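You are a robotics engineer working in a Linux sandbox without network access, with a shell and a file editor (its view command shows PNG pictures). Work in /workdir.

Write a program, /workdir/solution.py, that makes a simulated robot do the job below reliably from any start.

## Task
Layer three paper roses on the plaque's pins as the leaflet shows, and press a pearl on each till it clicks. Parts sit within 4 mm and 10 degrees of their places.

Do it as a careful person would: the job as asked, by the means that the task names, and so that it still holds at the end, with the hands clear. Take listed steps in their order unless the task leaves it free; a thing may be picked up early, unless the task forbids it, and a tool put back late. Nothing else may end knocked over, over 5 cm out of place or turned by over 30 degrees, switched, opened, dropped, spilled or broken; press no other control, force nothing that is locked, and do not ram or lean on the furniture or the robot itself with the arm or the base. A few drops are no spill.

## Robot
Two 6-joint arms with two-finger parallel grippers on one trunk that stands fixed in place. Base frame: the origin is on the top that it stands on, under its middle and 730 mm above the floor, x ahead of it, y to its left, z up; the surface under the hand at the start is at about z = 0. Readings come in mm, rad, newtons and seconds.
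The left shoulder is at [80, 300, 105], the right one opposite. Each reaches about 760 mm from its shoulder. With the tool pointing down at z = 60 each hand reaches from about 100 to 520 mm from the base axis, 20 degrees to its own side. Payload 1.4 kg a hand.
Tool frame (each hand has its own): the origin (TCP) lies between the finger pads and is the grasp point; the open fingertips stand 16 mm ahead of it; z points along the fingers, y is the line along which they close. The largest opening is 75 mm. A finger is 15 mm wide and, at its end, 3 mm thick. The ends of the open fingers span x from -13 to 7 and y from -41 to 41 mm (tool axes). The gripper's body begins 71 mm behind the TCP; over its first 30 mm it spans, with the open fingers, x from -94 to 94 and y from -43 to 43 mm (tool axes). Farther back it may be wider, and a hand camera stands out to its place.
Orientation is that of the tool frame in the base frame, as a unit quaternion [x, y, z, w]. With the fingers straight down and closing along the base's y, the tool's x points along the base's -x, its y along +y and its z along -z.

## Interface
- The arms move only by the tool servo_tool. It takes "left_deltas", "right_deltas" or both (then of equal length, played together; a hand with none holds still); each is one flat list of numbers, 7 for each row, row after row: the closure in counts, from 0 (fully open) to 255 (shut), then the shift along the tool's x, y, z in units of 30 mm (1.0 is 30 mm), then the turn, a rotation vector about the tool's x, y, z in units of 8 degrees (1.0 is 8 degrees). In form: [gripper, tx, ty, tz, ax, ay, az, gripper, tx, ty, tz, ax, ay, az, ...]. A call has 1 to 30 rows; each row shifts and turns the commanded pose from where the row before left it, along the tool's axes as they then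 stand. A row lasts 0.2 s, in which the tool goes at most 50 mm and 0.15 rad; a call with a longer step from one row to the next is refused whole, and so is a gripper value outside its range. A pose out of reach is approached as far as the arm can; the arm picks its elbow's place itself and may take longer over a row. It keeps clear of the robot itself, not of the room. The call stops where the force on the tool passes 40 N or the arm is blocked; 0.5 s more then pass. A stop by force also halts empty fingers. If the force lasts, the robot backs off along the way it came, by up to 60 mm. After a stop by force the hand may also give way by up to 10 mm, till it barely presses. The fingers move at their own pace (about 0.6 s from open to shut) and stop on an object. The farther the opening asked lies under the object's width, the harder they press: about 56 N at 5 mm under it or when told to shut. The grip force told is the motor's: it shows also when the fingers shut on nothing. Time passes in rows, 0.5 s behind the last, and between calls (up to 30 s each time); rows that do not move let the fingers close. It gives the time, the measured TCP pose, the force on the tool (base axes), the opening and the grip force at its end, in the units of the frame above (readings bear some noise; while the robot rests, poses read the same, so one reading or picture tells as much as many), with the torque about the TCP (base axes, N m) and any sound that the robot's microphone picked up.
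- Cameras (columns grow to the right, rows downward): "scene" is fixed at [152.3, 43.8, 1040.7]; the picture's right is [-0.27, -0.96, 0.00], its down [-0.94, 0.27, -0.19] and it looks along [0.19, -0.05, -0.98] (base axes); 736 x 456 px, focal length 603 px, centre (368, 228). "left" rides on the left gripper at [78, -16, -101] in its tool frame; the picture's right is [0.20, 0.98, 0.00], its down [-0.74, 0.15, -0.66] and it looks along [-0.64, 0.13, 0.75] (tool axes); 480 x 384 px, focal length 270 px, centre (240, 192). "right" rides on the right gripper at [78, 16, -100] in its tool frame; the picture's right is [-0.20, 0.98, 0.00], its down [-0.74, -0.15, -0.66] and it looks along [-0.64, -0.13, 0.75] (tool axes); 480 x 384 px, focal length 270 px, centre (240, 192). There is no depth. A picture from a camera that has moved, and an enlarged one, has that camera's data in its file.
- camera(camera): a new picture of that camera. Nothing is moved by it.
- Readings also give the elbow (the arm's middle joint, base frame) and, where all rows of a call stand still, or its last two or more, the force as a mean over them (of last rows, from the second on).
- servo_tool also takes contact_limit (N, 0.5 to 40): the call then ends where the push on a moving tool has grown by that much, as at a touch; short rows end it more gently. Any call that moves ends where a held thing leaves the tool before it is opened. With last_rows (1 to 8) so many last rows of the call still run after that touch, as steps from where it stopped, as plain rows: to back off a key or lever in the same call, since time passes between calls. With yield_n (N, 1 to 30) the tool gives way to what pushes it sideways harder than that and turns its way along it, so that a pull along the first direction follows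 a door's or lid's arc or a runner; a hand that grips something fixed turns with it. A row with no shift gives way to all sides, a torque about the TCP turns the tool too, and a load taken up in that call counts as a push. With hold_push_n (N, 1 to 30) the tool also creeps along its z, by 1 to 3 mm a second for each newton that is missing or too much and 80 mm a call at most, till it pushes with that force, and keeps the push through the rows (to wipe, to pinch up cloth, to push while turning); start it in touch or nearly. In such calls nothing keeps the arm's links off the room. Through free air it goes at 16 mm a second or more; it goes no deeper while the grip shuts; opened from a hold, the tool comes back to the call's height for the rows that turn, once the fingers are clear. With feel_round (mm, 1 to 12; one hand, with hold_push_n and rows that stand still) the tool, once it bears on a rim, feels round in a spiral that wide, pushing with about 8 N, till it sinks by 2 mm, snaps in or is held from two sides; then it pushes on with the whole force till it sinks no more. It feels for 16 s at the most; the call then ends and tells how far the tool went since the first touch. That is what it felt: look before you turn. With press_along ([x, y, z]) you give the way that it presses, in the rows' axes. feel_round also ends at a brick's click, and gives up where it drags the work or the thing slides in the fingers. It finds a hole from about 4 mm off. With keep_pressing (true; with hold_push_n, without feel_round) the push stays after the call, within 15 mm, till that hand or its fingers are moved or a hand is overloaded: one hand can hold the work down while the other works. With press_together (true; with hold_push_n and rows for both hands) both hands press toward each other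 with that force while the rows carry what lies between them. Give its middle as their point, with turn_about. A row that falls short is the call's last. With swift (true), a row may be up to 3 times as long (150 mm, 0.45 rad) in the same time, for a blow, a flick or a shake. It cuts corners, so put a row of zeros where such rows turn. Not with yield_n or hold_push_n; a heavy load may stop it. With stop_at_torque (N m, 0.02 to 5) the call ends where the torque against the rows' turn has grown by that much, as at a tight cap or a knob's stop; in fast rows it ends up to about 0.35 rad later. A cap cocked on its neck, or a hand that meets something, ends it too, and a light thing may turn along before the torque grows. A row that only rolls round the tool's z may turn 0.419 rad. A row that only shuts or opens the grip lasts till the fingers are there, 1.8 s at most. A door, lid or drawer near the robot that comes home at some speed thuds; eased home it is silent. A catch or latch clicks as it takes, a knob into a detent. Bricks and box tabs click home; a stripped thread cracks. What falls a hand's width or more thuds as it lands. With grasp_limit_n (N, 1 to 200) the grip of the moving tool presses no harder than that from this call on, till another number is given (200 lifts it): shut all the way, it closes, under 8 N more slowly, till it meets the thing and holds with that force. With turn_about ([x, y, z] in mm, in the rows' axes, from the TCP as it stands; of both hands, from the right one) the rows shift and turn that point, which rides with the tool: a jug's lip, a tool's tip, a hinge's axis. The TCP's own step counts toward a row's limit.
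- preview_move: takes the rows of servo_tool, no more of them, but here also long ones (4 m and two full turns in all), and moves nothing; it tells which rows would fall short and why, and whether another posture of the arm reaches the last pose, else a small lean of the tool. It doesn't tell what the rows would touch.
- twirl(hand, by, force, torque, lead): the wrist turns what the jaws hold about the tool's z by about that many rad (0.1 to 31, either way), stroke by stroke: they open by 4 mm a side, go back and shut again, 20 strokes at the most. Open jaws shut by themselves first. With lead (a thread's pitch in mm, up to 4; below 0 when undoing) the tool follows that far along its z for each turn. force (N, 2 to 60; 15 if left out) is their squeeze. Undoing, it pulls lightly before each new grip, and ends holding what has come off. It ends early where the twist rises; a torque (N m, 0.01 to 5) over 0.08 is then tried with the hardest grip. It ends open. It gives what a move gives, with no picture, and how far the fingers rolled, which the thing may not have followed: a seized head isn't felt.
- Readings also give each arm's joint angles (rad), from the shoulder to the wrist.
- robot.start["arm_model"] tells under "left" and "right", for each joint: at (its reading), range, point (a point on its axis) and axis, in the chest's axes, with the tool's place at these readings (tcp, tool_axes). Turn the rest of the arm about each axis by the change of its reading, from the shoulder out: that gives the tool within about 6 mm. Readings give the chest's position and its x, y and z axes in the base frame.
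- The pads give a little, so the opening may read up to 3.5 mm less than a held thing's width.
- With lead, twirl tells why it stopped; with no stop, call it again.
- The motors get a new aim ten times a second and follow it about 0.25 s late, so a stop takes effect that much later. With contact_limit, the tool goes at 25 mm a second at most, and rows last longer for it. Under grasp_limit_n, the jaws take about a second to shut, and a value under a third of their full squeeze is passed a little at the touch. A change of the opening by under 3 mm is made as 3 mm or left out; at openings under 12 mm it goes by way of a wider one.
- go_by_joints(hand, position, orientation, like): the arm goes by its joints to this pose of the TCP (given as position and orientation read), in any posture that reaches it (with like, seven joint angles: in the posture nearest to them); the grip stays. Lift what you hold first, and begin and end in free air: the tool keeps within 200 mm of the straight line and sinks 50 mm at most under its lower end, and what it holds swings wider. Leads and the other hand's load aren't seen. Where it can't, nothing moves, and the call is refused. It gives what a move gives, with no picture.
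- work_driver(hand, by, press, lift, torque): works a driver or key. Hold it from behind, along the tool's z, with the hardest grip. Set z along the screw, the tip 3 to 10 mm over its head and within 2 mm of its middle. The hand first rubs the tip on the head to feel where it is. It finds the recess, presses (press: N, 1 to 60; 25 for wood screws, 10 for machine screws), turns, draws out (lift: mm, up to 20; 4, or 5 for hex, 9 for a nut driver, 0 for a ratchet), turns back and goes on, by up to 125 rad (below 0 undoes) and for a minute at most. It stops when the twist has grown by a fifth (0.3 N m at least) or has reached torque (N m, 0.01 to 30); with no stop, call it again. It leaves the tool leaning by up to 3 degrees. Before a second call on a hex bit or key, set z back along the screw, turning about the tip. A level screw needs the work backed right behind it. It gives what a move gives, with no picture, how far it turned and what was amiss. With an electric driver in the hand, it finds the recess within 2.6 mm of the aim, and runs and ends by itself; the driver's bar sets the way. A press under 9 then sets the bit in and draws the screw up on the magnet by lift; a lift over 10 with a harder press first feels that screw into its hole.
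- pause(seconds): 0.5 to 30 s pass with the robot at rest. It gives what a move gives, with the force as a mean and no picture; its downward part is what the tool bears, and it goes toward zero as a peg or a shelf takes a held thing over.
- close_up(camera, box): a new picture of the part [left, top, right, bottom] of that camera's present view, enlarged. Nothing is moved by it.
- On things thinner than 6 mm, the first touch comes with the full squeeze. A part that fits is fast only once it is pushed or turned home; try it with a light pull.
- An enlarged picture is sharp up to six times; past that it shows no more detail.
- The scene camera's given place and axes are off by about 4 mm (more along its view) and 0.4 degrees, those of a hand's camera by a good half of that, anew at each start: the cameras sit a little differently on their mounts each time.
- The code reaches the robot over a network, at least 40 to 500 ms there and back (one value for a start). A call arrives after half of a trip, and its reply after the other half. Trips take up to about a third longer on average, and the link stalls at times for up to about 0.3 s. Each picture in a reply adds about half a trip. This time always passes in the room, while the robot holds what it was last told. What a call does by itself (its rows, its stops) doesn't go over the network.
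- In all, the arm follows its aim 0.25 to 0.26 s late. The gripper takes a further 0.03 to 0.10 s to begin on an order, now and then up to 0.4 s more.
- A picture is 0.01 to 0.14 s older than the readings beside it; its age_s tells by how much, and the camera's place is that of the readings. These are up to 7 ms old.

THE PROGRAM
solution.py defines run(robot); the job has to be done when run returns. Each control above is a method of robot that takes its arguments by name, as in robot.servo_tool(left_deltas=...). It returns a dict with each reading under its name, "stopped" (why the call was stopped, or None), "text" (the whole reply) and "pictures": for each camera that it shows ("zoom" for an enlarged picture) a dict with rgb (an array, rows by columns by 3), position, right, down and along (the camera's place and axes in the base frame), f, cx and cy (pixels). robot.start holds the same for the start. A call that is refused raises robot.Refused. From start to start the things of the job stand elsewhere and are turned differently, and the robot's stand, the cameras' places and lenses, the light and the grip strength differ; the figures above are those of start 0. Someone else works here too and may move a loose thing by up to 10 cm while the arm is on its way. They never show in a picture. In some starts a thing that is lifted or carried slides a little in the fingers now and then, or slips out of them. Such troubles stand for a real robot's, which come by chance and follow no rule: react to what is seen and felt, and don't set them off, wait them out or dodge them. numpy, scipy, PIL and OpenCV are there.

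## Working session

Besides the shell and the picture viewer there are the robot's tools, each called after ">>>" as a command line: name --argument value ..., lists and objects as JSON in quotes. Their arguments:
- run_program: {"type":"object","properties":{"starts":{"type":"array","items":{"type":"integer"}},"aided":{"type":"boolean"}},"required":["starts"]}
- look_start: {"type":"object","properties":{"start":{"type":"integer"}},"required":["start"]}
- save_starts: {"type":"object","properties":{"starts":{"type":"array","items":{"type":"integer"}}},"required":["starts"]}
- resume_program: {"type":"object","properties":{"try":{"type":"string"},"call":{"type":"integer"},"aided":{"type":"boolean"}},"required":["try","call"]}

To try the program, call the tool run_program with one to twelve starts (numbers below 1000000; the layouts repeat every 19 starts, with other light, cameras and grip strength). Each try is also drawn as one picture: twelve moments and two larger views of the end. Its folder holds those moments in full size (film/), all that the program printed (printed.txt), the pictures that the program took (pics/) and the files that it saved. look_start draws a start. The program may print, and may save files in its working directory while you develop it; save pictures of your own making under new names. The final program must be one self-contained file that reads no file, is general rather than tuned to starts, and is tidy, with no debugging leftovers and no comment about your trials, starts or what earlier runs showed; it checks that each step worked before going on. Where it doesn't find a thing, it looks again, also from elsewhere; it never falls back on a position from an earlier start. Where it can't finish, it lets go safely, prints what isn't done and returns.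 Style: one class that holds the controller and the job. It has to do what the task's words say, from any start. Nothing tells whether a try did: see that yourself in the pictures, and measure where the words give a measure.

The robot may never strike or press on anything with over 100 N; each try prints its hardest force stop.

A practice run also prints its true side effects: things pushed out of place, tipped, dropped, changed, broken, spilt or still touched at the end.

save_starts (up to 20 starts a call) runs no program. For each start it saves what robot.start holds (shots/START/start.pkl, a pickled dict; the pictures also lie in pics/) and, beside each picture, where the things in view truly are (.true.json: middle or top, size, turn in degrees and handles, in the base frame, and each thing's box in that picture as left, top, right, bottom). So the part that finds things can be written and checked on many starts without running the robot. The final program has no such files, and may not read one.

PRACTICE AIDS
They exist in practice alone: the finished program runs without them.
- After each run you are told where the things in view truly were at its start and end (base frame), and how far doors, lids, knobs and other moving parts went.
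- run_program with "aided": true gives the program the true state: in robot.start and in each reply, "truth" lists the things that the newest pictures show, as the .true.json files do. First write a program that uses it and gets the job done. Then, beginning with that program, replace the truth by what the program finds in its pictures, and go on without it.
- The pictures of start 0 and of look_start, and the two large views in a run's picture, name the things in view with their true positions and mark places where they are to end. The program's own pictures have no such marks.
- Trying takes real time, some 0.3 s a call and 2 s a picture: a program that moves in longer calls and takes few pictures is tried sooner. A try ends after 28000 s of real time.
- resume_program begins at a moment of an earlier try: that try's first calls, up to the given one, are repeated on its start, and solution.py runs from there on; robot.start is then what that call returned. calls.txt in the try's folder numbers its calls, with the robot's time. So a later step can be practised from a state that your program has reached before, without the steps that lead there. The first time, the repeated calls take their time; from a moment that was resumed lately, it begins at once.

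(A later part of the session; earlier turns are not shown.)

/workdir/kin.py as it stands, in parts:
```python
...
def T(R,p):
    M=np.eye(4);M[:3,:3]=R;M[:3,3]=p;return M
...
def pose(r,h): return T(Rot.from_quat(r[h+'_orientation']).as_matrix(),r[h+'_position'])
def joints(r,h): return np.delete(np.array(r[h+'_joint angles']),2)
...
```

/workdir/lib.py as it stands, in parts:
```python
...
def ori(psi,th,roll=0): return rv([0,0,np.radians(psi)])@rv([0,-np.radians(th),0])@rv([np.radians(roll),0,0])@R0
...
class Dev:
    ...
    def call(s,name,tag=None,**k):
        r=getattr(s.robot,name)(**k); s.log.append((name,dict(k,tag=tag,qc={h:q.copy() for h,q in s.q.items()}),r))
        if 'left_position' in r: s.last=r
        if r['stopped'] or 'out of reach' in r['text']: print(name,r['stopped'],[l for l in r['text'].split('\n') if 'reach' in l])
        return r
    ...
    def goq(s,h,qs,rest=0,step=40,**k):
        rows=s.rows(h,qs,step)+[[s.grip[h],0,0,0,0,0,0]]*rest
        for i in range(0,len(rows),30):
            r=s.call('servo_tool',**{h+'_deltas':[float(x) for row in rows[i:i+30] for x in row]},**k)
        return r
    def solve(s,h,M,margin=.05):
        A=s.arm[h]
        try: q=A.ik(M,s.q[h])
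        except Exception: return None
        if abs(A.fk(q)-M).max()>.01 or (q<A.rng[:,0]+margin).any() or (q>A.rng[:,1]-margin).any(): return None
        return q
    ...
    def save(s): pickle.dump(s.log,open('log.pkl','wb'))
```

>>> run_program --starts '[0,5]'

```text
start 0: the program ran to its end; ended at 67 s after 79 calls; force stops 0; side effects: none; picture: runs/006_start0/film.png
truly, at the start (base frame, mm): green leaf layer middle [537.0, 308.0, 16.0], turned 82.0 degrees; green leaf layer middle [245.0, -120.0, 16.0], turned -76.0 degrees; green leaf layer middle [509.0, -179.0, 16.0], turned 47.0 degrees; large pink petal layer middle [297.0, -294.0, 16.0], turned -161.0 degrees; large yellow petal layer middle [202.0, 199.0, 8.0], turned -14.0 degrees; large teal petal layer middle [348.0, 222.0, 16.0], turned -129.0 degrees; medium pink petal layer middle [532.0, 214.0, 16.0], turned -20.0 degrees; medium yellow petal layer middle [213.0, 92.0, 12.0], turned -54.0 degrees; medium teal petal layer middle [358.0, 305.0, 16.0], turned 12.0 degrees; small pink petal layer middle [497.0, -79.0, 16.0], turned -170.0 degrees; small yellow petal layer middle [443.0, 249.0, 16.0], turned 72.0 degrees; small teal petal layer middle [393.0, -162.0, 16.0], turned 145.0 degrees; pearl cap middle [449.0, 158.0, 16.0], turned -16.0 degrees; pearl cap middle [347.0, -123.0, 16.0], turned 122.0 degrees; pearl cap middle [423.0, 104.0, 16.0], turned 19.0 degrees; teal t-shirt middle [338.0, -450.0, 33.0], its own corners (two of the hem, then the upper outer ends) [[259.0, -397.0, 2.0], [434.0, -377.0, 5.0], [405.0, -445.0, 1.0], [316.0, -453.0, 1.0]], the middle of its top edge [402.0, -467.0, 2.0], 18% lying open
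truly, at the end (base frame, mm): green leaf layer middle [537.0, 308.0, 16.0], turned 82.0 degrees; green leaf layer middle [245.0, -120.0, 16.0], turned -76.0 degrees; green leaf layer middle [509.0, -179.0, 16.0], turned 47.0 degrees; large pink petal layer middle [297.0, -294.0, 16.0], turned -161.0 degrees; large yellow petal layer middle [202.0, 199.0, 8.0], turned -14.0 degrees; large teal petal layer middle [348.0, 222.0, 16.0], turned -129.0 degrees; medium pink petal layer middle [532.0, 214.0, 16.0], turned -20.0 degrees; medium yellow petal layer middle [213.0, 92.0, 12.0], turned -54.0 degrees; medium teal petal layer middle [358.0, 305.0, 16.0], turned 12.0 degrees; small pink petal layer middle [497.0, -79.0, 16.0], turned -170.0 degrees; small yellow petal layer middle [443.0, 249.0, 16.0], turned 72.0 degrees; small teal petal layer middle [393.0, -162.0, 16.0], turned 145.0 degrees; pearl cap middle [449.0, 158.0, 16.0], turned -16.0 degrees; pearl cap middle [347.0, -123.0, 16.0], turned 122.0 degrees; pearl cap middle [423.0, 104.0, 16.0], turned 19.0 degrees; wall plaque middle [330.0, 50.0, 31.0], turned -90.0 degrees
. -12.] [ -6.  21. -20.  10.  -8. -12.] [1.  5.2 0.7] [-8.6, 5.5, -3.2]
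[-27.  27. -27.  27. -27. -27.] [-19.   2.  -3.  14. -16. -13.] [ -8.  25. -24.  13. -11. -14.] [0.9 5.4 0.8] [-8.0, 5.1, -2.9]
[-30.  30. -30.  30. -30. -30.] [-22.   3.  -5.  19. -18. -16.] [ -8.  27. -25.  11. -12. -14.] [1.1 6.6 1. ] [-9.7, 6.1, -4.1]
[-33.  33. -33.  33. -33. -33.] [-25.   6.  -8.  24. -22. -22.] [ -8.  27. -25.   9. -11. -11.] [1.1 7.6 1. ] [-9.7, 5.4, -1.8]
steps
[-70.  70. -70.  70. -70. -70.] [-70.  41. -33.  46. -54. -51.] [ -0.  29. -37.  24. -16. -19.] [ 8.4 17.9 -5.1] [-9.6, 6.1, -3.3]
[0. 0. 0. 0. 0. 0.] [ -5.  32.  -9.  16. -25. -25.] [  5. -32.   9. -16.  25.  25.] [-3.   0.9 -8.6] [8.0, -7.7, 1.0]
[-70.  70. -70.  70. -70. -70.] [-72.  35. -28.  43. -50. -52.] [  2.  35. -42.  27. -20. -18.] [ 9.3 19.2 -4.2] [-7.6, 5.4, -2.7]
[0. 0. 0. 0. 0. 0.] [ -5.  20.   3.  18. -26. -31.] [  5. -20.  -3. -18.  26.  31.] [-5.4  2.8 -6.7] [8.0, -6.8, 0.7]
[-70.  70. -70.  70. -70. -70.] [-71.  36. -41.  52. -53. -55.] [  1.  34. -29.  18. -17. -15.] [ 9.6 17.9 -1.3] [-9.0, 6.1, -2.3]
[0. 0. 0. 0. 0. 0.] [ -4.  38. -20.  25. -24. -28.] [  4. -38.  20. -25.  24.  28.] [-2.5  0.6 -7.8] [7.1, -7.2, 0.6]
[-70.  70. -70.  70. -70. -70.] [-67.  43. -45.  49. -52. -46.] [ -3.  27. -25.  21. -18. -24.] [ 9.8 15.7 -3.3] [-8.8, 6.1, -2.4]
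[0. 0. 0. 0. 0. 0.] [  3.  34.  -8.  22. -25. -19.] [ -3. -34.   8. -22.  25.  19.] [-6.4 -0.6 -9.2] [9.1, -8.4, 1.6]
[-70.  70. -70.  70. -70. -70.] [-60.  35. -40.  46. -50. -39.] [-10.  35. -30.  24. -20. -31.] [ 8.  13.7 -1.5] [-8.3, 6.1, -2.2]
[0. 0. 0. 0. 0. 0.] [  4.  34. -18.  25. -26. -17.] [ -4. -34.  18. -25.  26.  17.] [-5.6 -2.3 -6.9] [8.9, -7.7, 1.3]
[-70.  70. -70.  70. -70. -70.] [-62.  38. -36.  44. -54. -44.] [ -8.  32. -34.  26. -16. -26.] [ 7.9 14.6 -3.7] [-8.4, 5.3, -1.8]
[0. 0. 0. 0. 0. 0.] [  2.  29.   1.  12. -23. -19.] [ -2. -29.  -1. -12.  23.  19.] [-5.9 -0.2 -9.8] [7.9, -7.6, 1.7]
[-70.  70. -70.  70. -70. -70.] [-64.  32. -32.  37. -50. -43.] [ -6.  38. -38.  33. -20. -27.] [ 9.3 15.1 -2.5] [-8.5, 6.1, -0.9]
[0. 0. 0. 0. 0. 0.] [ -1.  32. -15.  21. -27. -25.] [  1. -32.  15. -21.  27.  25.] [-3.9 -0.6 -7.1] [8.6, -6.6, 1.3]
[-70.  70. -70.  70. -70. -70.] [-63.  38. -34.  43. -52. -41.] [ -7.  32. -36.  27. -18. -29.] [ 8.1 15.1 -4.1] [-8.7, 5.6, -2.4]
[0. 0. 0. 0. 0. 0.] [ -1.  26.   8.  10. -28. -22.] [  1. -26.  -8. -10.  28.  22.] [ -6.6   0.9 -10.2] [8.0, -7.2, 0.9]
69.19757723808289 Fri Dec 25 15:57:47 2026

start 5: the program ran to its end; ended at 112 s after 31 calls; force stops 0; side effects: none; picture: runs/006_start5/film.png
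truly, at the start (base frame, mm): green leaf layer middle [496.0, 268.0, 16.0], turned 167.0 degrees; green leaf layer middle [456.0, -245.0, 16.0], turned 175.0 degrees; green leaf layer middle [446.0, -164.0, 16.0], turned 177.0 degrees; large pink petal layer middle [450.0, -321.0, 16.0], turned 86.0 degrees; large yellow petal layer middle [256.0, 343.0, 16.0], turned -176.0 degrees; large teal petal layer middle [460.0, 195.0, 16.0], turned -176.0 degrees; medium pink petal layer middle [530.0, 96.0, 16.0], turned -81.0 degrees; medium yellow petal layer middle [303.0, -369.0, 16.0], turned -167.0 degrees; medium teal petal layer middle [211.0, 262.0, 11.0], turned 138.0 degrees; small pink petal layer middle [491.0, -35.0, 16.0], turned -139.0 degrees; small yellow petal layer middle [464.0, 57.0, 16.0], turned -75.0 degrees; small teal petal layer middle [524.0, -139.0, 16.0], turned -109.0 degrees; pearl cap middle [440.0, -49.0, 16.0], turned 149.0 degrees; pearl cap middle [389.0, -180.0, 16.0], turned 15.0 degrees; pearl cap middle [368.0, 190.0, 16.0], turned -133.0 degrees; wooden heart middle [499.0, -460.0, 9.0], turned -75.0 degrees
truly, at the end (base frame, mm): green leaf layer middle [496.0, 268.0, 16.0], turned 167.0 degrees; green leaf layer middle [456.0, -245.0, 16.0], turned 175.0 degrees; green leaf layer middle [446.0, -164.0, 16.0], turned 177.0 degrees; large pink petal layer middle [450.0, -321.0, 16.0], turned 86.0 degrees; large teal petal layer middle [460.0, 195.0, 16.0], turned -176.0 degrees; medium pink petal layer middle [530.0, 96.0, 16.0], turned -81.0 degrees; medium yellow petal layer middle [303.0, -369.0, 16.0], turned -167.0 degrees; small pink petal layer middle [491.0, -35.0, 16.0], turned -139.0 degrees; small teal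 petal layer middle [524.0, -139.0, 16.0], turned -109.0 degrees; pearl cap middle [440.0, -49.0, 16.0], turned 149.0 degrees; pearl cap middle [389.0, -180.0, 16.0], turned 15.0 degrees; pearl cap middle [368.0, 190.0, 16.0], turned -133.0 degrees; wall plaque middle [330.0, 0.0, 31.0], turned -90.0 degrees; brown project board middle [380.0, 0.0, 5.0], turned -90.0 degrees; wooden heart middle [499.0, -460.0, 9.0], turned -75.0 degrees; teal t-shirt middle [338.0, -500.0, 33.0], its own corners (two of the hem, then the upper outer ends) [[259.0, -447.0, 2.0], [434.0, -427.0, 5.0], [405.0, -495.0, 1.0], [316.0, -503.0, 1.0]], the middle of its top edge [402.0, -517.0, 2.0], 18% lying open
4.] [ -1. -41.  33. -29.   9.  14.] [-1.1 -0.8 -6.4] [7.9, -5.1, 1.3]
dither
[0. 0. 0. 0. 0. 0.] [  5.   5. -16.  15.  -2.   3.] [ -5.  -5.  16. -15.   2.  -3.] [-1.2 -2.   2.2] [-1.2, 1.4, -1.2]
[0. 0. 0. 0. 0. 0.] [ 5.  3. -8. 10.  0.  5.] [ -5.  -3.   8. -10.  -0.  -5.] [-1.7 -1.5  1.1] [-4.3, 4.5, -3.3]
[0. 0. 0. 0. 0. 0.] [  6.   5. -15.  13.   1.   6.] [ -6.  -5.  15. -13.  -1.  -6.] [-1.1 -2.3  2. ] [-2.2, 1.8, -0.7]
[0. 0. 0. 0. 0. 0.] [  6.   3. -16.  11.   1.   8.] [ -6.  -3.  16. -11.  -1.  -8.] [-0.6 -2.8  2.6] [-0.5, 1.6, 0.7]
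[0. 0. 0. 0. 0. 0.] [  7.   3. -16.  15.  -1.   8.] [ -7.  -3.  16. -15.   1.  -8.] [-1.5 -2.6  2.8] [-2.2, 1.3, -0.3]
[0. 0. 0. 0. 0. 0.] [  6.   4. -17.  14.  -1.   8.] [ -6.  -4.  17. -14.   1.  -8.] [-1.2 -2.5  2.6] [-2.9, 1.8, -0.1]
[0. 0. 0. 0. 0. 0.] [  6.   7. -21.  15.  -0.   6.] [ -6.  -7.  21. -15.   0.  -6.] [-0.4 -3.1  2.7] [-1.3, 0.8, -0.7]
[0. 0. 0. 0. 0. 0.] [  5.   6. -14.  12.   0.   7.] [ -5.  -6.  14. -12.  -0.  -7.] [-1.2 -2.   1.3] [-2.4, 1.5, -0.8]
[0. 0. 0. 0. 0. 0.] [  5.   3. -16.  11.   1.   7.] [ -5.  -3.  16. -11.  -1.  -7.] [-0.4 -2.5  2.8] [-2.0, 1.2, -0.8]
[0. 0. 0. 0. 0. 0.] [  6.   6. -20.  15.   2.   9.] [ -6.  -6.  20. -15.  -2.  -9.] [-0.3 -2.6  2.6] [0.2, -1.1, 0.7]
dither2
[0. 0. 0. 0. 0. 0.] [  2.  15. -31.  17.  -3.   2.] [ -2. -15.  31. -17.   3.  -2.] [ 1.7 -3.   1.9] [0.5, -0.1, -0.2]
[0. 0. 0. 0. 0. 0.] [  2.  10. -18.  14.  -2.   2.] [ -2. -10.  18. -14.   2.  -2.] [-0.1 -1.5  1. ] [-2.2, 2.4, -1.1]
[0. 0. 0. 0. 0. 0.] [  4.  13. -20.  18.  -2.   4.] [ -4. -13.  20. -18.   2.  -4.] [-1.  -2.   0.5] [0.2, 0.8, -0.1]
[0. 0. 0. 0. 0. 0.] [  4.  13. -14.  15.  -2.   4.] [ -4. -13.  14. -15.   2.  -4.] [-1.8 -1.3 -1.1] [-0.3, 1.0, -0.7]
[0. 0. 0. 0. 0. 0.] [  5.  14. -21.  16.  -2.   3.] [ -5. -14.  21. -16.   2.  -3.] [-1.  -2.5 -0.1] [2.8, -1.6, 0.6]
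[0. 0. 0. 0. 0. 0.] [  6.  11. -14.  13.  -2.   3.] [ -6. -11.  14. -13.   2.  -3.] [-1.6 -2.1 -0.4] [-0.2, -0.1, -0.6]
[0. 0. 0. 0. 0. 0.] [  6.  15. -22.  20.  -1.   5.] [ -6. -15.  22. -20.   1.  -5.] [-1.4 -2.2  0.1] [-0.4, 0.4, -0.6]
[0. 0. 0. 0. 0. 0.] [  6.   8. -16.  15.  -3.   3.] [ -6.  -8.  16. -15.   3.  -3.] [-1.7 -2.2  1.2] [-4.8, 4.0, -2.3]
[0. 0. 0. 0. 0. 0.] [  4.  12. -11.  14.  -5.   2.] [ -4. -12.  11. -14.   5.  -2.] [-2.3 -1.1 -1.4] [-2.6, 2.1, -2.7]
[0. 0. 0. 0. 0. 0.] [  6.  12. -15.  15.  -1.   4.] [ -6. -12.  15. -15.   1.  -4.] [-1.9 -1.9 -0.7] [-2.0, 1.4, -1.1]
113.18935346603394 Fri Dec 25 15:58:29 2026
```

```bash
cd /workdir; cat runs/006*/printed.txt
```

```text
ramp
[0. 0. 0. 0. 0. 0.] [  3. -26.  27.  10. -16. -12.] [ -3.  26. -27. -10.  16.  12.] [-8.5  2.9  4.2] [-8.1, 5.7, -1.7]
[ 3. -3.  3. -3.  3.  3.] [  4. -27.  28.   6. -14.  -9.] [ -1.  24. -25.  -9.  17.  12.] [-8.1  2.2  4. ] [-6.9, 5.1, -2.1]
[ 6. -6.  6. -6.  6.  6.] [  5. -26.  26.  -0. -11. -10.] [  1.  20. -20.  -6.  17.  16.] [-6.5  1.2  3.9] [-4.5, 4.0, -0.2]
[ 9. -9.  9. -9.  9.  9.] [  7. -27.  27.  -1.  -8.  -8.] [  2.  18. -18.  -8.  17.  17.] [-6.7  0.8  4. ] [-5.8, 5.4, -2.9]
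[ 12. -12.  12. -12.  12.  12.] [  7. -25.  24.   1.  -6.  -2.] [  5.  13. -12. -13.  18.  14.] [-6.4  0.8  4. ] [-2.6, 4.0, -0.4]
[ 15. -15.  15. -15.  15.  15.] [  8. -27.  28.  -4.   2.  -0.] [  7.  12. -13. -11.  13.  15.] [-5.8  1.   3.6] [-2.3, 2.7, -0.7]
[ 18. -18.  18. -18.  18.  18.] [ 14. -26.  27.  -7.   5.   6.] [  4.   8.  -9. -11.  13.  12.] [-6.3 -0.9  3.5] [-1.4, 1.6, 0.6]
[ 21. -21.  21. -21.  21.  21.] [ 14. -26.  26.  -7.   8.   6.] [  7.   5.  -5. -14.  13.  15.] [-5.8 -0.9  3.4] [-1.0, 2.0, 0.7]
[ 24. -24.  24. -24.  24.  24.] [ 15. -27.  27. -10.   9.   9.] [  9.   3.  -3. -14.  15.  15.] [-5.9 -1.3  3.4] [-1.8, 3.0, 0.3]
[ 27. -27.  27. -27.  27.  27.] [ 19. -24.  22.  -5.  12.  13.] [  8.  -3.   5. -22.  15.  14.] [-6.3 -2.3  3.6] [-0.5, 1.9, -0.9]
[ 30. -30.  30. -30.  30.  30.] [ 26. -27.  26. -16.  17.  19.] [  4.  -3.   4. -14.  13.  11.] [-6.4 -4.8  3.3] [2.5, -0.5, 1.0]
[ 33. -33.  33. -33.  33.  33.] [ 27. -28.  27. -21.  19.  22.] [  6.  -5.   6. -12.  14.  11.] [-5.8 -5.6  3.3] [3.9, -1.1, 1.5]
[ 36. -36.  36. -36.  36.  36.] [ 28. -28.  28. -21.  19.  23.] [  8.  -8.   8. -15.  17.  13.] [-6.1 -6.   3.2] [3.3, -1.0, 0.8]
[ 39. -39.  39. -39.  39.  39.] [ 34. -26.  25. -23.  25.  29.] [  5. -13.  14. -16.  14.  10.] [-6.4 -7.7  3. ] [3.1, -0.8, 0.7]
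[ 42. -42.  42. -42.  42.  42.] [ 34. -27.  26. -24.  27.  31.] [  8. -15.  16. -18.  15.  11.] [-6.2 -7.6  3. ] [5.1, -4.0, 2.2]
[ 45. -45.  45. -45.  45.  45.] [ 40. -29.  43. -38.  29.  31.] [  5. -16.   2.  -7.  16.  14.] [-8.1 -8.4 -0.5] [7.1, -5.2, 1.5]
[ 48. -48.  48. -48.  48.  48.] [ 42. -29.  43. -38.  29.  35.] [  6. -19.   5. -10.  19.  13.] [-8.6 -8.9 -0.5] [4.4, -4.0, 0.6]
[ 51. -51.  51. -51.  51.  51.] [ 50. -30.  45. -39.  41.  42.] [  1. -21.   6. -12.  10.   9.] [-9.4 -9.9 -0.6] [6.1, -5.6, 1.9]
[ 54. -54.  54. -54.  54.  54.] [ 51. -29.  43. -38.  43.  45.] [  3. -25.  11. -16.  11.   9.] [ -9.5 -10.1  -0.6] [6.1, -3.9, 0.6]
[ 57. -57.  57. -57.  57.  57.] [ 53. -31.  44. -42.  46.  48.] [  4. -26.  13. -15.  11.   9.] [ -9.2 -11.1  -0.4] [9.0, -5.8, 2.5]
[ 60. -60.  60. -60.  60.  60.] [ 56. -31.  51. -47.  45.  51.] [  4. -29.   9. -13.  15.   9.] [-10.6 -11.7  -1.9] [8.4, -5.5, 1.6]
[ 63. -63.  63. -63.  63.  63.] [ 59. -31.  50. -47.  48.  54.] [  4. -32.  13. -16.  15.   9.] [-11.1 -12.5  -1.6] [9.0, -7.1, 1.1]
[ 66. -66.  66. -66.  66.  66.] [ 60. -37.  57. -52.  52.  55.] [  6. -29.   9. -14.  14.  11.] [-11.1 -12.   -1.1] [8.3, -6.6, 1.0]
[ 69. -69.  69. -69.  69.  69.] [ 65. -43.  62. -59.  59.  59.] [  4. -26.   7. -10.  10.  10.] [-11.2 -13.   -0.3] [7.4, -6.6, 2.0]
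[ 72. -72.  72. -72.  72.  72.] [ 66. -43.  62. -58.  59.  60.] [  6. -29.  10. -14.  13.  12.] [-11.6 -13.4  -0.3] [8.1, -5.7, 1.6]
[ 75. -75.  75. -75.  75.  75.] [ 69. -46.  63. -60.  62.  63.] [  6. -29.  12. -15.  13.  12.] [-12.  -14.1   0.2] [8.1, -7.4, 2.0]
[ 72. -72.  72. -72.  72.  72.] [ 70. -50.  73. -69.  64.  66.] [  2. -22.  -1.  -3.   8.   6.] [-12.1 -14.   -0.8] [7.6, -6.9, 2.1]
[ 69. -69.  69. -69.  69.  69.] [ 68. -48.  70. -67.  61.  62.] [  1. -21.  -1.  -2.   8.   7.] [-11.7 -13.9  -0.8] [6.6, -6.0, 1.0]
[ 66. -66.  66. -66.  66.  66.] [ 67. -48.  71. -68.  61.  63.] [ -1. -18.  -5.   2.   5.   3.] [-11.6 -13.6  -0.9] [2.9, -1.9, -1.0]
[ 63. -63.  63. -63.  63.  63.] [ 67. -49.  72. -68.  61.  63.] [ -4. -14.  -9.   5.   2.   0.] [-11.6 -13.4  -0.7] [4.3, -4.5, 0.6]
[ 60. -60.  60. -60.  60.  60.] [ 65. -48.  70. -65.  61.  63.] [ -5. -12. -10.   5.  -1.  -3.] [-11.4 -13.   -0.7] [-0.5, -0.1, -1.6]
[ 57. -57.  57. -57.  57.  57.] [ 65. -47.  69. -65.  60.  63.] [ -8. -10. -12.   8.  -3.  -6.] [-11.2 -12.9  -0.6] [0.2, -0.5, -1.6]
[ 54. -54.  54. -54.  54.  54.] [ 64. -49.  72. -64.  61.  62.] [-10.  -5. -18.  10.  -7.  -8.] [-11.7 -12.   -0.7] [-4.6, 2.2, -3.5]
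[ 51. -51.  51. -51.  51.  51.] [ 62. -48.  70. -62.  60.  62.] [-11.  -3. -19.  11.  -9. -11.] [-11.2 -11.2  -0.7] [-5.3, 2.8, -3.0]
[ 48. -48.  48. -48.  48.  48.] [ 56. -48.  70. -60.  58.  62.] [ -8.  -0. -22.  12. -10. -14.] [-10.3  -9.9  -0.5] [-4.9, 3.5, -3.6]
[ 45. -45.  45. -45.  45.  45.] [ 55. -49.  72. -63.  54.  61.] [-10.   4. -27.  18.  -9. -16.] [-10.2 -10.   -0.5] [-3.8, 1.7, -2.3]
[ 42. -42.  42. -42.  42.  42.] [ 49. -47.  65. -55.  47.  58.] [ -7.   5. -23.  13.  -5. -16.] [-9.6 -8.9  0.4] [-6.6, 4.5, -3.6]
[ 39. -39.  39. -39.  39.  39.] [ 48. -47.  62. -52.  47.  54.] [ -9.   8. -23.  13.  -8. -15.] [-9.2 -8.5  1.2] [-6.0, 5.2, -3.7]
[ 36. -36.  36. -36.  36.  36.] [ 48. -47.  60. -50.  47.  54.] [-12.  11. -24.  14. -11. -18.] [-9.  -8.5  1.6] [-7.5, 3.7, -3.0]
[ 33. -33.  33. -33.  33.  33.] [ 43. -46.  59. -50.  45.  50.] [-10.  13. -26.  17. -12. -17.] [-7.8 -7.6  1.8] [-5.2, 4.1, -2.4]
[ 30. -30.  30. -30.  30.  30.] [ 40. -46.  47. -39.  41.  45.] [-10.  16. -17.   9. -11. -15.] [-7.3 -7.3  4.7] [-7.1, 6.5, -3.1]
[ 27. -27.  27. -27.  27.  27.] [ 40. -46.  47. -37.  40.  44.] [-13.  19. -20.  10. -13. -17.] [-7.6 -6.9  4.8] [-8.9, 5.3, -4.0]
[ 24. -24.  24. -24.  24.  24.] [ 33. -46.  43. -35.  36.  37.] [ -9.  22. -19.  11. -12. -13.] [-5.7 -5.5  5.7] [-8.1, 6.8, -2.6]
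[ 21. -21.  21. -21.  21.  21.] [ 30. -42.  40. -32.  32.  35.] [ -9.  21. -19.  11. -11. -14.] [-5.5 -5.   5.1] [-7.6, 6.2, -3.9]
[ 18. -18.  18. -18.  18.  18.] [ 26. -40.  38. -31.  26.  30.] [ -8.  22. -20.  13.  -8. -12.] [-5.1 -4.7  4.6] [-6.3, 3.8, -1.5]
[ 15. -15.  15. -15.  15.  15.] [ 26. -40.  39. -31.  26.  29.] [-11.  25. -24.  16. -11. -14.] [-5.  -4.4  4.7] [-6.4, 3.2, -1.8]
[ 12. -12.  12. -12.  12.  12.] [ 19. -33.  36. -27.  20.  24.] [ -7.  21. -24.  15.  -8. -12.] [-4.2 -2.8  2.9] [-8.4, 5.1, -3.2]
[ 9. -9.  9. -9.  9.  9.] [ 19. -32.  36. -27.  20.  22.] [-10.  23. -27.  18. -11. -13.] [-4.  -2.7  2.8] [-8.8, 6.4, -3.6]
[ 6. -6.  6. -6.  6.  6.] [ 11. -25.  24. -18.  13.  17.] [ -5.  19. -18.  12.  -7. -11.] [-2.4 -1.4  2.9] [-8.9, 5.4, -3.2]
[ 3. -3.  3. -3.  3.  3.] [ 11. -25.  25. -17.  12.  14.] [ -8.  22. -22.  14.  -9. -11.] [-2.9 -1.2  2.9] [-7.7, 6.1, -2.8]
[0. 0. 0. 0. 0. 0.] [ 10. -25.  24. -16.  12.  14.] [-10.  25. -24.  16. -12. -14.] [-2.6 -1.   2.9] [-8.9, 6.3, -2.6]
[-3.  3. -3.  3. -3. -3.] [  4. -18.  22. -15.   5.  13.] [ -7.  21. -25.  18.  -8. -16.] [-1.8  0.   1.3] [-9.0, 6.0, -3.5]
[-6.  6. -6.  6. -6. -6.] [  2. -18.  17.  -8.   4.  11.] [ -8.  24. -23.  14. -10. -17.] [-1.5  0.7  2.4] [-8.2, 6.3, -3.2]
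[-9.  9. -9.  9. -9. -9.] [ -3. -16.  15.  -7.   1.   5.] [ -6.  25. -24.  16. -10. -14.] [-0.4  1.9  2.2] [-4.4, 2.5, -1.1]
[-12.  12. -12.  12. -12. -12.] [ -8. -15.  13.  -4.  -4.  -1.] [ -4.  27. -25.  16.  -8. -11.] [0.2 3.1 2.5] [-7.3, 4.2, -1.8]
[-15.  15. -15.  15. -15. -15.] [ -8. -15.  13.  -4.  -4.  -2.] [ -7.  30. -28.  19. -11. -13.] [0.2 3.1 2.5] [-6.3, 3.8, -1.6]
[-18.  18. -18.  18. -18. -18.] [-14. -12.  11.  -1. -10.  -7.] [ -4.  30. -29.  19.  -8. -11.] [0.7 4.2 2. ] [-7.9, 6.2, -1.4]
[-21.  21. -21.  21. -21. -21.] [-14.  -7.   9.   5.  -9.  -8.] [ -7.  28. -30.  16. -12. -13.] [0.  5.1 0.8] [-9.7, 5.3, -2.4]
[-24.  24. -24.  24. -24. -24.] [-18.   3.  -4.  14. -16. -12.] [ -6.  21. -20.  10.  -8. -12.] [1.  5.2 0.7] [-8.6, 5.5, -3.2]
[-27.  27. -27.  27. -27. -27.] [-19.   2.  -3.  14. -16. -13.] [ -8.  25. -24.  13. -11. -14.] [0.9 5.4 0.8] [-8.0, 5.1, -2.9]
[-30.  30. -30.  30. -30. -30.] [-22.   3.  -5.  19. -18. -16.] [ -8.  27. -25.  11. -12. -14.] [1.1 6.6 1. ] [-9.7, 6.1, -4.1]
[-33.  33. -33.  33. -33. -33.] [-25.   6.  -8.  24. -22. -22.] [ -8.  27. -25.   9. -11. -11.] [1.1 7.6 1. ] [-9.7, 5.4, -1.8]
steps
[-70.  70. -70.  70. -70. -70.] [-70.  41. -33.  46. -54. -51.] [ -0.  29. -37.  24. -16. -19.] [ 8.4 17.9 -5.1] [-9.6, 6.1, -3.3]
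[0. 0. 0. 0. 0. 0.] [ -5.  32.  -9.  16. -25. -25.] [  5. -32.   9. -16.  25.  25.] [-3.   0.9 -8.6] [8.0, -7.7, 1.0]
[-70.  70. -70.  70. -70. -70.] [-72.  35. -28.  43. -50. -52.] [  2.  35. -42.  27. -20. -18.] [ 9.3 19.2 -4.2] [-7.6, 5.4, -2.7]
[0. 0. 0. 0. 0. 0.] [ -5.  20.   3.  18. -26. -31.] [  5. -20.  -3. -18.  26.  31.] [-5.4  2.8 -6.7] [8.0, -6.8, 0.7]
[-70.  70. -70.  70. -70. -70.] [-71.  36. -41.  52. -53. -55.] [  1.  34. -29.  18. -17. -15.] [ 9.6 17.9 -1.3] [-9.0, 6.1, -2.3]
[0. 0. 0. 0. 0. 0.] [ -4.  38. -20.  25. -24. -28.] [  4. -38.  20. -25.  24.  28.] [-2.5  0.6 -7.8] [7.1, -7.2, 0.6]
[-70.  70. -70.  70. -70. -70.] [-67.  43. -45.  49. -52. -46.] [ -3.  27. -25.  21. -18. -24.] [ 9.8 15.7 -3.3] [-8.8, 6.1, -2.4]
[0. 0. 0. 0. 0. 0.] [  3.  34.  -8.  22. -25. -19.] [ -3. -34.   8. -22.  25.  19.] [-6.4 -0.6 -9.2] [9.1, -8.4, 1.6]
[-70.  70. -70.  70. -70. -70.] [-60.  35. -40.  46. -50. -39.] [-10.  35. -30.  24. -20. -31.] [ 8.  13.7 -1.5] [-8.3, 6.1, -2.2]
[0. 0. 0. 0. 0. 0.] [  4.  34. -18.  25. -26. -17.] [ -4. -34.  18. -25.  26.  17.] [-5.6 -2.3 -6.9] [8.9, -7.7, 1.3]
[-70.  70. -70.  70. -70. -70.] [-62.  38. -36.  44. -54. -44.] [ -8.  32. -34.  26. -16. -26.] [ 7.9 14.6 -3.7] [-8.4, 5.3, -1.8]
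[0. 0. 0. 0. 0. 0.] [  2.  29.   1.  12. -23. -19.] [ -2. -29.  -1. -12.  23.  19.] [-5.9 -0.2 -9.8] [7.9, -7.6, 1.7]
[-70.  70. -70.  70. -70. -70.] [-64.  32. -32.  37. -50. -43.] [ -6.  38. -38.  33. -20. -27.] [ 9.3 15.1 -2.5] [-8.5, 6.1, -0.9]
[0. 0. 0. 0. 0. 0.] [ -1.  32. -15.  21. -27. -25.] [  1. -32.  15. -21.  27.  25.] [-3.9 -0.6 -7.1] [8.6, -6.6, 1.3]
[-70.  70. -70.  70. -70. -70.] [-63.  38. -34.  43. -52. -41.] [ -7.  32. -36.  27. -18. -29.] [ 8.1 15.1 -4.1] [-8.7, 5.6, -2.4]
[0. 0. 0. 0. 0. 0.] [ -1.  26.   8.  10. -28. -22.] [  1. -26.  -8. -10.  28.  22.] [ -6.6   0.9 -10.2] [8.0, -7.2, 0.9]
69.19757723808289 Fri Dec 25 15:57:47 2026
slow
[0. 0. 0. 0. 0. 0.] [ -6.  40. -23.  18. -13. -14.] [  6. -40.  23. -18.  13.  14.] [ 0.1  0.6 -8.6] [10.3, -6.5, 1.0]
[0. 0. 0. 0. 0. 0.] [ -4.  38. -17.  17. -16. -16.] [  4. -38.  17. -17.  16.  16.] [-1.   0.5 -8.9] [9.4, -5.9, 1.1]
[0. 0. 0. 0. 0. 0.] [ -5.  40. -18.  19. -15. -18.] [  5. -40.  18. -19.  15.  18.] [-1.2  1.2 -9.6] [7.3, -4.4, -0.4]
[0. 0. 0. 0. 0. 0.] [ -4.  41. -20.  20. -11. -20.] [  4. -41.  20. -20.  11.  20.] [-0.7  1.5 -9.4] [6.7, -4.6, 1.0]
[0. 0. 0. 0. 0. 0.] [ -5.  41. -26.  23. -18. -18.] [  5. -41.  26. -23.  18.  18.] [-0.7  0.1 -7.9] [8.6, -4.7, 0.1]
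[0. 0. 0. 0. 0. 0.] [ -2.  42. -24.  25. -12.  -7.] [  2. -42.  24. -25.  12.   7.] [-1.7  0.3 -8.8] [8.8, -6.0, 0.2]
[0. 0. 0. 0. 0. 0.] [ -2.  42. -28.  27. -11. -15.] [  2. -42.  28. -27.  11.  15.] [-1.1  0.3 -7.9] [7.8, -3.5, -0.7]
[0. 0. 0. 0. 0. 0.] [  1.  44. -33.  31.  -9. -13.] [ -1. -44.  33. -31.   9.  13.] [-1.3 -0.5 -7.5] [9.3, -5.9, 0.3]
[0. 0. 0. 0. 0. 0.] [  1.  42. -28.  26. -13. -13.] [ -1. -42.  28. -26.  13.  13.] [-1.8 -0.9 -8. ] [6.9, -4.9, 1.2]
[0. 0. 0. 0. 0. 0.] [  1.  41. -33.  29.  -9. -14.] [ -1. -41.  33. -29.   9.  14.] [-1.1 -0.8 -6.4] [7.9, -5.1, 1.3]
dither
[0. 0. 0. 0. 0. 0.] [  5.   5. -16.  15.  -2.   3.] [ -5.  -5.  16. -15.   2.  -3.] [-1.2 -2.   2.2] [-1.2, 1.4, -1.2]
[0. 0. 0. 0. 0. 0.] [ 5.  3. -8. 10.  0.  5.] [ -5.  -3.   8. -10.  -0.  -5.] [-1.7 -1.5  1.1] [-4.3, 4.5, -3.3]
[0. 0. 0. 0. 0. 0.] [  6.   5. -15.  13.   1.   6.] [ -6.  -5.  15. -13.  -1.  -6.] [-1.1 -2.3  2. ] [-2.2, 1.8, -0.7]
[0. 0. 0. 0. 0. 0.] [  6.   3. -16.  11.   1.   8.] [ -6.  -3.  16. -11.  -1.  -8.] [-0.6 -2.8  2.6] [-0.5, 1.6, 0.7]
[0. 0. 0. 0. 0. 0.] [  7.   3. -16.  15.  -1.   8.] [ -7.  -3.  16. -15.   1.  -8.] [-1.5 -2.6  2.8] [-2.2, 1.3, -0.3]
[0. 0. 0. 0. 0. 0.] [  6.   4. -17.  14.  -1.   8.] [ -6.  -4.  17. -14.   1.  -8.] [-1.2 -2.5  2.6] [-2.9, 1.8, -0.1]
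[0. 0. 0. 0. 0. 0.] [  6.   7. -21.  15.  -0.   6.] [ -6.  -7.  21. -15.   0.  -6.] [-0.4 -3.1  2.7] [-1.3, 0.8, -0.7]
[0. 0. 0. 0. 0. 0.] [  5.   6. -14.  12.   0.   7.] [ -5.  -6.  14. -12.  -0.  -7.] [-1.2 -2.   1.3] [-2.4, 1.5, -0.8]
[0. 0. 0. 0. 0. 0.] [  5.   3. -16.  11.   1.   7.] [ -5.  -3.  16. -11.  -1.  -7.] [-0.4 -2.5  2.8] [-2.0, 1.2, -0.8]
[0. 0. 0. 0. 0. 0.] [  6.   6. -20.  15.   2.   9.] [ -6.  -6.  20. -15.  -2.  -9.] [-0.3 -2.6  2.6] [0.2, -1.1, 0.7]
dither2
[0. 0. 0. 0. 0. 0.] [  2.  15. -31.  17.  -3.   2.] [ -2. -15.  31. -17.   3.  -2.] [ 1.7 -3.   1.9] [0.5, -0.1, -0.2]
[0. 0. 0. 0. 0. 0.] [  2.  10. -18.  14.  -2.   2.] [ -2. -10.  18. -14.   2.  -2.] [-0.1 -1.5  1. ] [-2.2, 2.4, -1.1]
[0. 0. 0. 0. 0. 0.] [  4.  13. -20.  18.  -2.   4.] [ -4. -13.  20. -18.   2.  -4.] [-1.  -2.   0.5] [0.2, 0.8, -0.1]
[0. 0. 0. 0. 0. 0.] [  4.  13. -14.  15.  -2.   4.] [ -4. -13.  14. -15.   2.  -4.] [-1.8 -1.3 -1.1] [-0.3, 1.0, -0.7]
[0. 0. 0. 0. 0. 0.] [  5.  14. -21.  16.  -2.   3.] [ -5. -14.  21. -16.   2.  -3.] [-1.  -2.5 -0.1] [2.8, -1.6, 0.6]
[0. 0. 0. 0. 0. 0.] [  6.  11. -14.  13.  -2.   3.] [ -6. -11.  14. -13.   2.  -3.] [-1.6 -2.1 -0.4] [-0.2, -0.1, -0.6]
[0. 0. 0. 0. 0. 0.] [  6.  15. -22.  20.  -1.   5.] [ -6. -15.  22. -20.   1.  -5.] [-1.4 -2.2  0.1] [-0.4, 0.4, -0.6]
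[0. 0. 0. 0. 0. 0.] [  6.   8. -16.  15.  -3.   3.] [ -6.  -8.  16. -15.   3.  -3.] [-1.7 -2.2  1.2] [-4.8, 4.0, -2.3]
[0. 0. 0. 0. 0. 0.] [  4.  12. -11.  14.  -5.   2.] [ -4. -12.  11. -14.   5.  -2.] [-2.3 -1.1 -1.4] [-2.6, 2.1, -2.7]
[0. 0. 0. 0. 0. 0.] [  6.  12. -15.  15.  -1.   4.] [ -6. -12.  15. -15.   1.  -4.] [-1.9 -1.9 -0.7] [-2.0, 1.4, -1.1]
113.18935346603394 Fri Dec 25 15:58:29 2026
```

```bash
cd /workdir; python3 -c "import matplotlib; print(matplotlib.__version__)"; cat > t5.py <<'EOF'
from lib import *
L=pickle.load(open('runs/006_start0/log.pkl','rb'))
Q=np.array([joints(r,'left') for n,k,r in L[2:64]]); C=np.array([k['qc']['left'] for n,k,r in L[2:64]])
np.set_printoptions(linewidth=400)
for j in range(6): print(j+1,np.round((Q[:,j]-C[0,j])*1000).astype(int))
print(np.round((C[:,0]-C[0,0])*1000).astype(int))
EOF
python3 t5.py
```

```text
1 [  1   5   5   7   7   8  14  14  15  19  26  28  29  33  35  40  42  49  50  52  56  59  61  64  66  70  70  68  68  66  64  64  64  63  56  56  49  49  47  43  40  40  33  29  28  26  19  17  10  10  10   3   1  -4  -9  -9 -14 -14 -18 -18 -23 -25]
2 [-26 -26 -26 -26 -26 -26 -26 -26 -26 -26 -28 -28 -28 -28 -28 -30 -30 -30 -30 -30 -31 -31 -38 -42 -42 -43 -49 -49 -49 -49 -49 -49 -49 -49 -49 -49 -47 -47 -47 -47 -45 -45 -45 -43 -40 -40 -33 -33 -26 -26 -26 -16 -16 -16 -16 -16 -14  -9   2   2   4   5]
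3 [26 26 26 26 26 26 26 26 26 26 26 26 26 26 28 43 43 43 43 45 50 50 59 61 61 61 73 73 71 71 71 71 71 71 70 70 66 63 59 59 47 47 42 40 38 38 37 37 28 26 26 19 14 14 14 14 14 12 -2 -4 -5 -9]
4 [ 10   7   0   0  -2  -4  -6  -7  -9  -9 -16 -21 -21 -25 -25 -39 -39 -39 -39 -44 -46 -46 -53 -58 -58 -58 -68 -68 -68 -68 -68 -68 -63 -62 -62 -62 -56 -53 -51 -51 -39 -37 -34 -32 -30 -30 -28 -28 -20 -18 -18 -11  -7  -7  -6  -6  -4   1  14  14  19  24]
5 [-16 -14 -11  -9  -5   0   3   7   9  12  17  19  19  24  28  29  29  40  42  43  45  49  54  57  57  63  63  63  61  61  61  61  61  61  56  56  47  47  47  45  40  40  35  29  28  28  21  19  14  12  12   5   2   2  -4  -5 -11  -9 -16 -16 -19 -21]
6 [-12  -9  -9  -9  -2   0   5   7   9  12  19  23  25  30  32  32  35  42  44  47  51  54  56  59  61  65  65  65  63  63  63  63  63  63  63  63  58  56  54  51  45  45  38  35  32  30  25  23  16  16  14  12  11   7   0  -2  -7  -7 -12 -14 -17 -21]
[  0   3   6   9  12  15  18  21  24  27  30  33  36  39  42  45  48  51  54  57  60  63  66  69  72  75  72  69  66  63  60  57  54  51  48  45  42  39  36  33  30  27  24  21  18  15  12   9   6   3   0  -3  -6  -9 -12 -15 -18 -21 -24 -27 -30 -33]Traceback (most recent call last):
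  File "<string>", line 1, in <module>
    import matplotlib; print(matplotlib.__version__)
    ^^^^^^^^^^^^^^^^^
ModuleNotFoundError: No module named 'matplotlib'
```

```bash
cd /workdir; cat > solution.py <<'EOF'
import sys; sys.path.insert(0,'/workdir')
from lib import *
def run(robot):
    d=Dev(robot); rng=np.random.default_rng(1); t0=time.time()
    h,sg='left',1; out=open('out.txt','w')
    M=T(ori(-30,0),[330,110,70]); q=d.solve(h,M); d.goq(h,[q]); A=d.arm[h]
    def pr():
        r=d.call('pause',seconds=1.0)
        print(np.round((joints(r,h)-q)*1000),pose(r,h)[:3,3]-M[:3,3],r.get(h+'_mean force'),r[h+'_moment'],file=out)
    s=np.array([1,-1,1,-1,1,1.])
    mode=int(robot.start['pictures']['scene']['position'][1]<0)
    dead=np.array([.007,.026,.02,.015,.014,.016])
    def dith(): d.goq(h,[q+s*dead*a*(-1)**i for i,a in enumerate(np.linspace(2.5,.8,12))]+[q])
    dith()
    if mode==0:
        for name,rows in (('pause',None),('zero',[0]*7),('tiny',[0,.0003,0,0,0,0,0]),('outback',[0,1/30,0,0,0,0,0,0,-1/30,0,0,0,0,0])):
            print(name,file=out)
            for k in range(8):
                if rows: d.call('servo_tool',left_deltas=rows)
                pr()
    else:
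        for j in (3,4,5,1):
            print('joint',j+1,file=out); dith()
            for k in range(10):
                e=np.zeros(6); e[j]=dead[j]*.7+.002*k*(2 if j==1 else 1)
                r=d.goq(h,[q+e]); print(np.round(e[j]*1000),np.round((joints(r,h)-q)*1000),pose(r,h)[:3,3]-M[:3,3],file=out)
    out.close(); d.save()
EOF
```

```text
(no output)
```

>>> run_program --starts '[0,5]'

```text
start 0: the program ran to its end; ended at 78 s after 58 calls; force stops 0; side effects: none; picture: runs/007_start0/film.png
truly, at the start (base frame, mm): green leaf layer middle [537.0, 308.0, 16.0], turned 82.0 degrees; green leaf layer middle [245.0, -120.0, 16.0], turned -76.0 degrees; green leaf layer middle [509.0, -179.0, 16.0], turned 47.0 degrees; large pink petal layer middle [297.0, -294.0, 16.0], turned -161.0 degrees; large yellow petal layer middle [202.0, 199.0, 8.0], turned -14.0 degrees; large teal petal layer middle [348.0, 222.0, 16.0], turned -129.0 degrees; medium pink petal layer middle [532.0, 214.0, 16.0], turned -20.0 degrees; medium yellow petal layer middle [213.0, 92.0, 12.0], turned -54.0 degrees; medium teal petal layer middle [358.0, 305.0, 16.0], turned 12.0 degrees; small pink petal layer middle [497.0, -79.0, 16.0], turned -170.0 degrees; small yellow petal layer middle [443.0, 249.0, 16.0], turned 72.0 degrees; small teal petal layer middle [393.0, -162.0, 16.0], turned 145.0 degrees; pearl cap middle [449.0, 158.0, 16.0], turned -16.0 degrees; pearl cap middle [347.0, -123.0, 16.0], turned 122.0 degrees; pearl cap middle [423.0, 104.0, 16.0], turned 19.0 degrees; teal t-shirt middle [338.0, -450.0, 33.0], its own corners (two of the hem, then the upper outer ends) [[259.0, -397.0, 2.0], [434.0, -377.0, 5.0], [405.0,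 -445.0, 1.0], [316.0, -453.0, 1.0]], the middle of its top edge [402.0, -467.0, 2.0], 18% lying open
truly, at the end (base frame, mm): green leaf layer middle [537.0, 308.0, 16.0], turned 82.0 degrees; green leaf layer middle [245.0, -120.0, 16.0], turned -76.0 degrees; green leaf layer middle [509.0, -179.0, 16.0], turned 47.0 degrees; large pink petal layer middle [297.0, -294.0, 16.0], turned -161.0 degrees; large yellow petal layer middle [202.0, 199.0, 8.0], turned -14.0 degrees; large teal petal layer middle [348.0, 222.0, 16.0], turned -129.0 degrees; medium pink petal layer middle [532.0, 214.0, 16.0], turned -20.0 degrees; medium yellow petal layer middle [213.0, 92.0, 12.0], turned -54.0 degrees; medium teal petal layer middle [358.0, 305.0, 16.0], turned 12.0 degrees; small pink petal layer middle [497.0, -79.0, 16.0], turned -170.0 degrees; small yellow petal layer middle [443.0, 249.0, 16.0], turned 72.0 degrees; small teal petal layer middle [393.0, -162.0, 16.0], turned 145.0 degrees; pearl cap middle [449.0, 158.0, 16.0], turned -16.0 degrees; pearl cap middle [347.0, -123.0, 16.0], turned 122.0 degrees; pearl cap middle [423.0, 104.0, 16.0], turned 19.0 degrees; wall plaque middle [330.0, 50.0, 31.0], turned -90.0 degrees

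start 5: the program ran to its end; ended at 49 s after 46 calls; force stops 0; side effects: none; picture: runs/007_start5/film.png
truly, at the start (base frame, mm): green leaf layer middle [496.0, 268.0, 16.0], turned 167.0 degrees; green leaf layer middle [456.0, -245.0, 16.0], turned 175.0 degrees; green leaf layer middle [446.0, -164.0, 16.0], turned 177.0 degrees; large pink petal layer middle [450.0, -321.0, 16.0], turned 86.0 degrees; large yellow petal layer middle [256.0, 343.0, 16.0], turned -176.0 degrees; large teal petal layer middle [460.0, 195.0, 16.0], turned -176.0 degrees; medium pink petal layer middle [530.0, 96.0, 16.0], turned -81.0 degrees; medium yellow petal layer middle [303.0, -369.0, 16.0], turned -167.0 degrees; medium teal petal layer middle [211.0, 262.0, 11.0], turned 138.0 degrees; small pink petal layer middle [491.0, -35.0, 16.0], turned -139.0 degrees; small yellow petal layer middle [464.0, 57.0, 16.0], turned -75.0 degrees; small teal petal layer middle [524.0, -139.0, 16.0], turned -109.0 degrees; pearl cap middle [440.0, -49.0, 16.0], turned 149.0 degrees; pearl cap middle [389.0, -180.0, 16.0], turned 15.0 degrees; pearl cap middle [368.0, 190.0, 16.0], turned -133.0 degrees; wooden heart middle [499.0, -460.0, 9.0], turned -75.0 degrees
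truly, at the end (base frame, mm): green leaf layer middle [496.0, 268.0, 16.0], turned 167.0 degrees; green leaf layer middle [456.0, -245.0, 16.0], turned 175.0 degrees; green leaf layer middle [446.0, -164.0, 16.0], turned 177.0 degrees; large pink petal layer middle [450.0, -321.0, 16.0], turned 86.0 degrees; large teal petal layer middle [460.0, 195.0, 16.0], turned -176.0 degrees; medium pink petal layer middle [530.0, 96.0, 16.0], turned -81.0 degrees; medium yellow petal layer middle [303.0, -369.0, 16.0], turned -167.0 degrees; medium teal petal layer middle [211.0, 262.0, 11.0], turned 138.0 degrees; small pink petal layer middle [491.0, -35.0, 16.0], turned -139.0 degrees; small yellow petal layer middle [464.0, 57.0, 16.0], turned -75.0 degrees; small teal petal layer middle [524.0, -139.0, 16.0], turned -109.0 degrees; pearl cap middle [440.0, -49.0, 16.0], turned 149.0 degrees; pearl cap middle [389.0, -180.0, 16.0], turned 15.0 degrees; pearl cap middle [368.0, 190.0, 16.0], turned -133.0 degrees; wall plaque middle [330.0, 0.0, 31.0], turned -90.0 degrees; brown project board middle [380.0, 0.0, 5.0], turned -90.0 degrees
```

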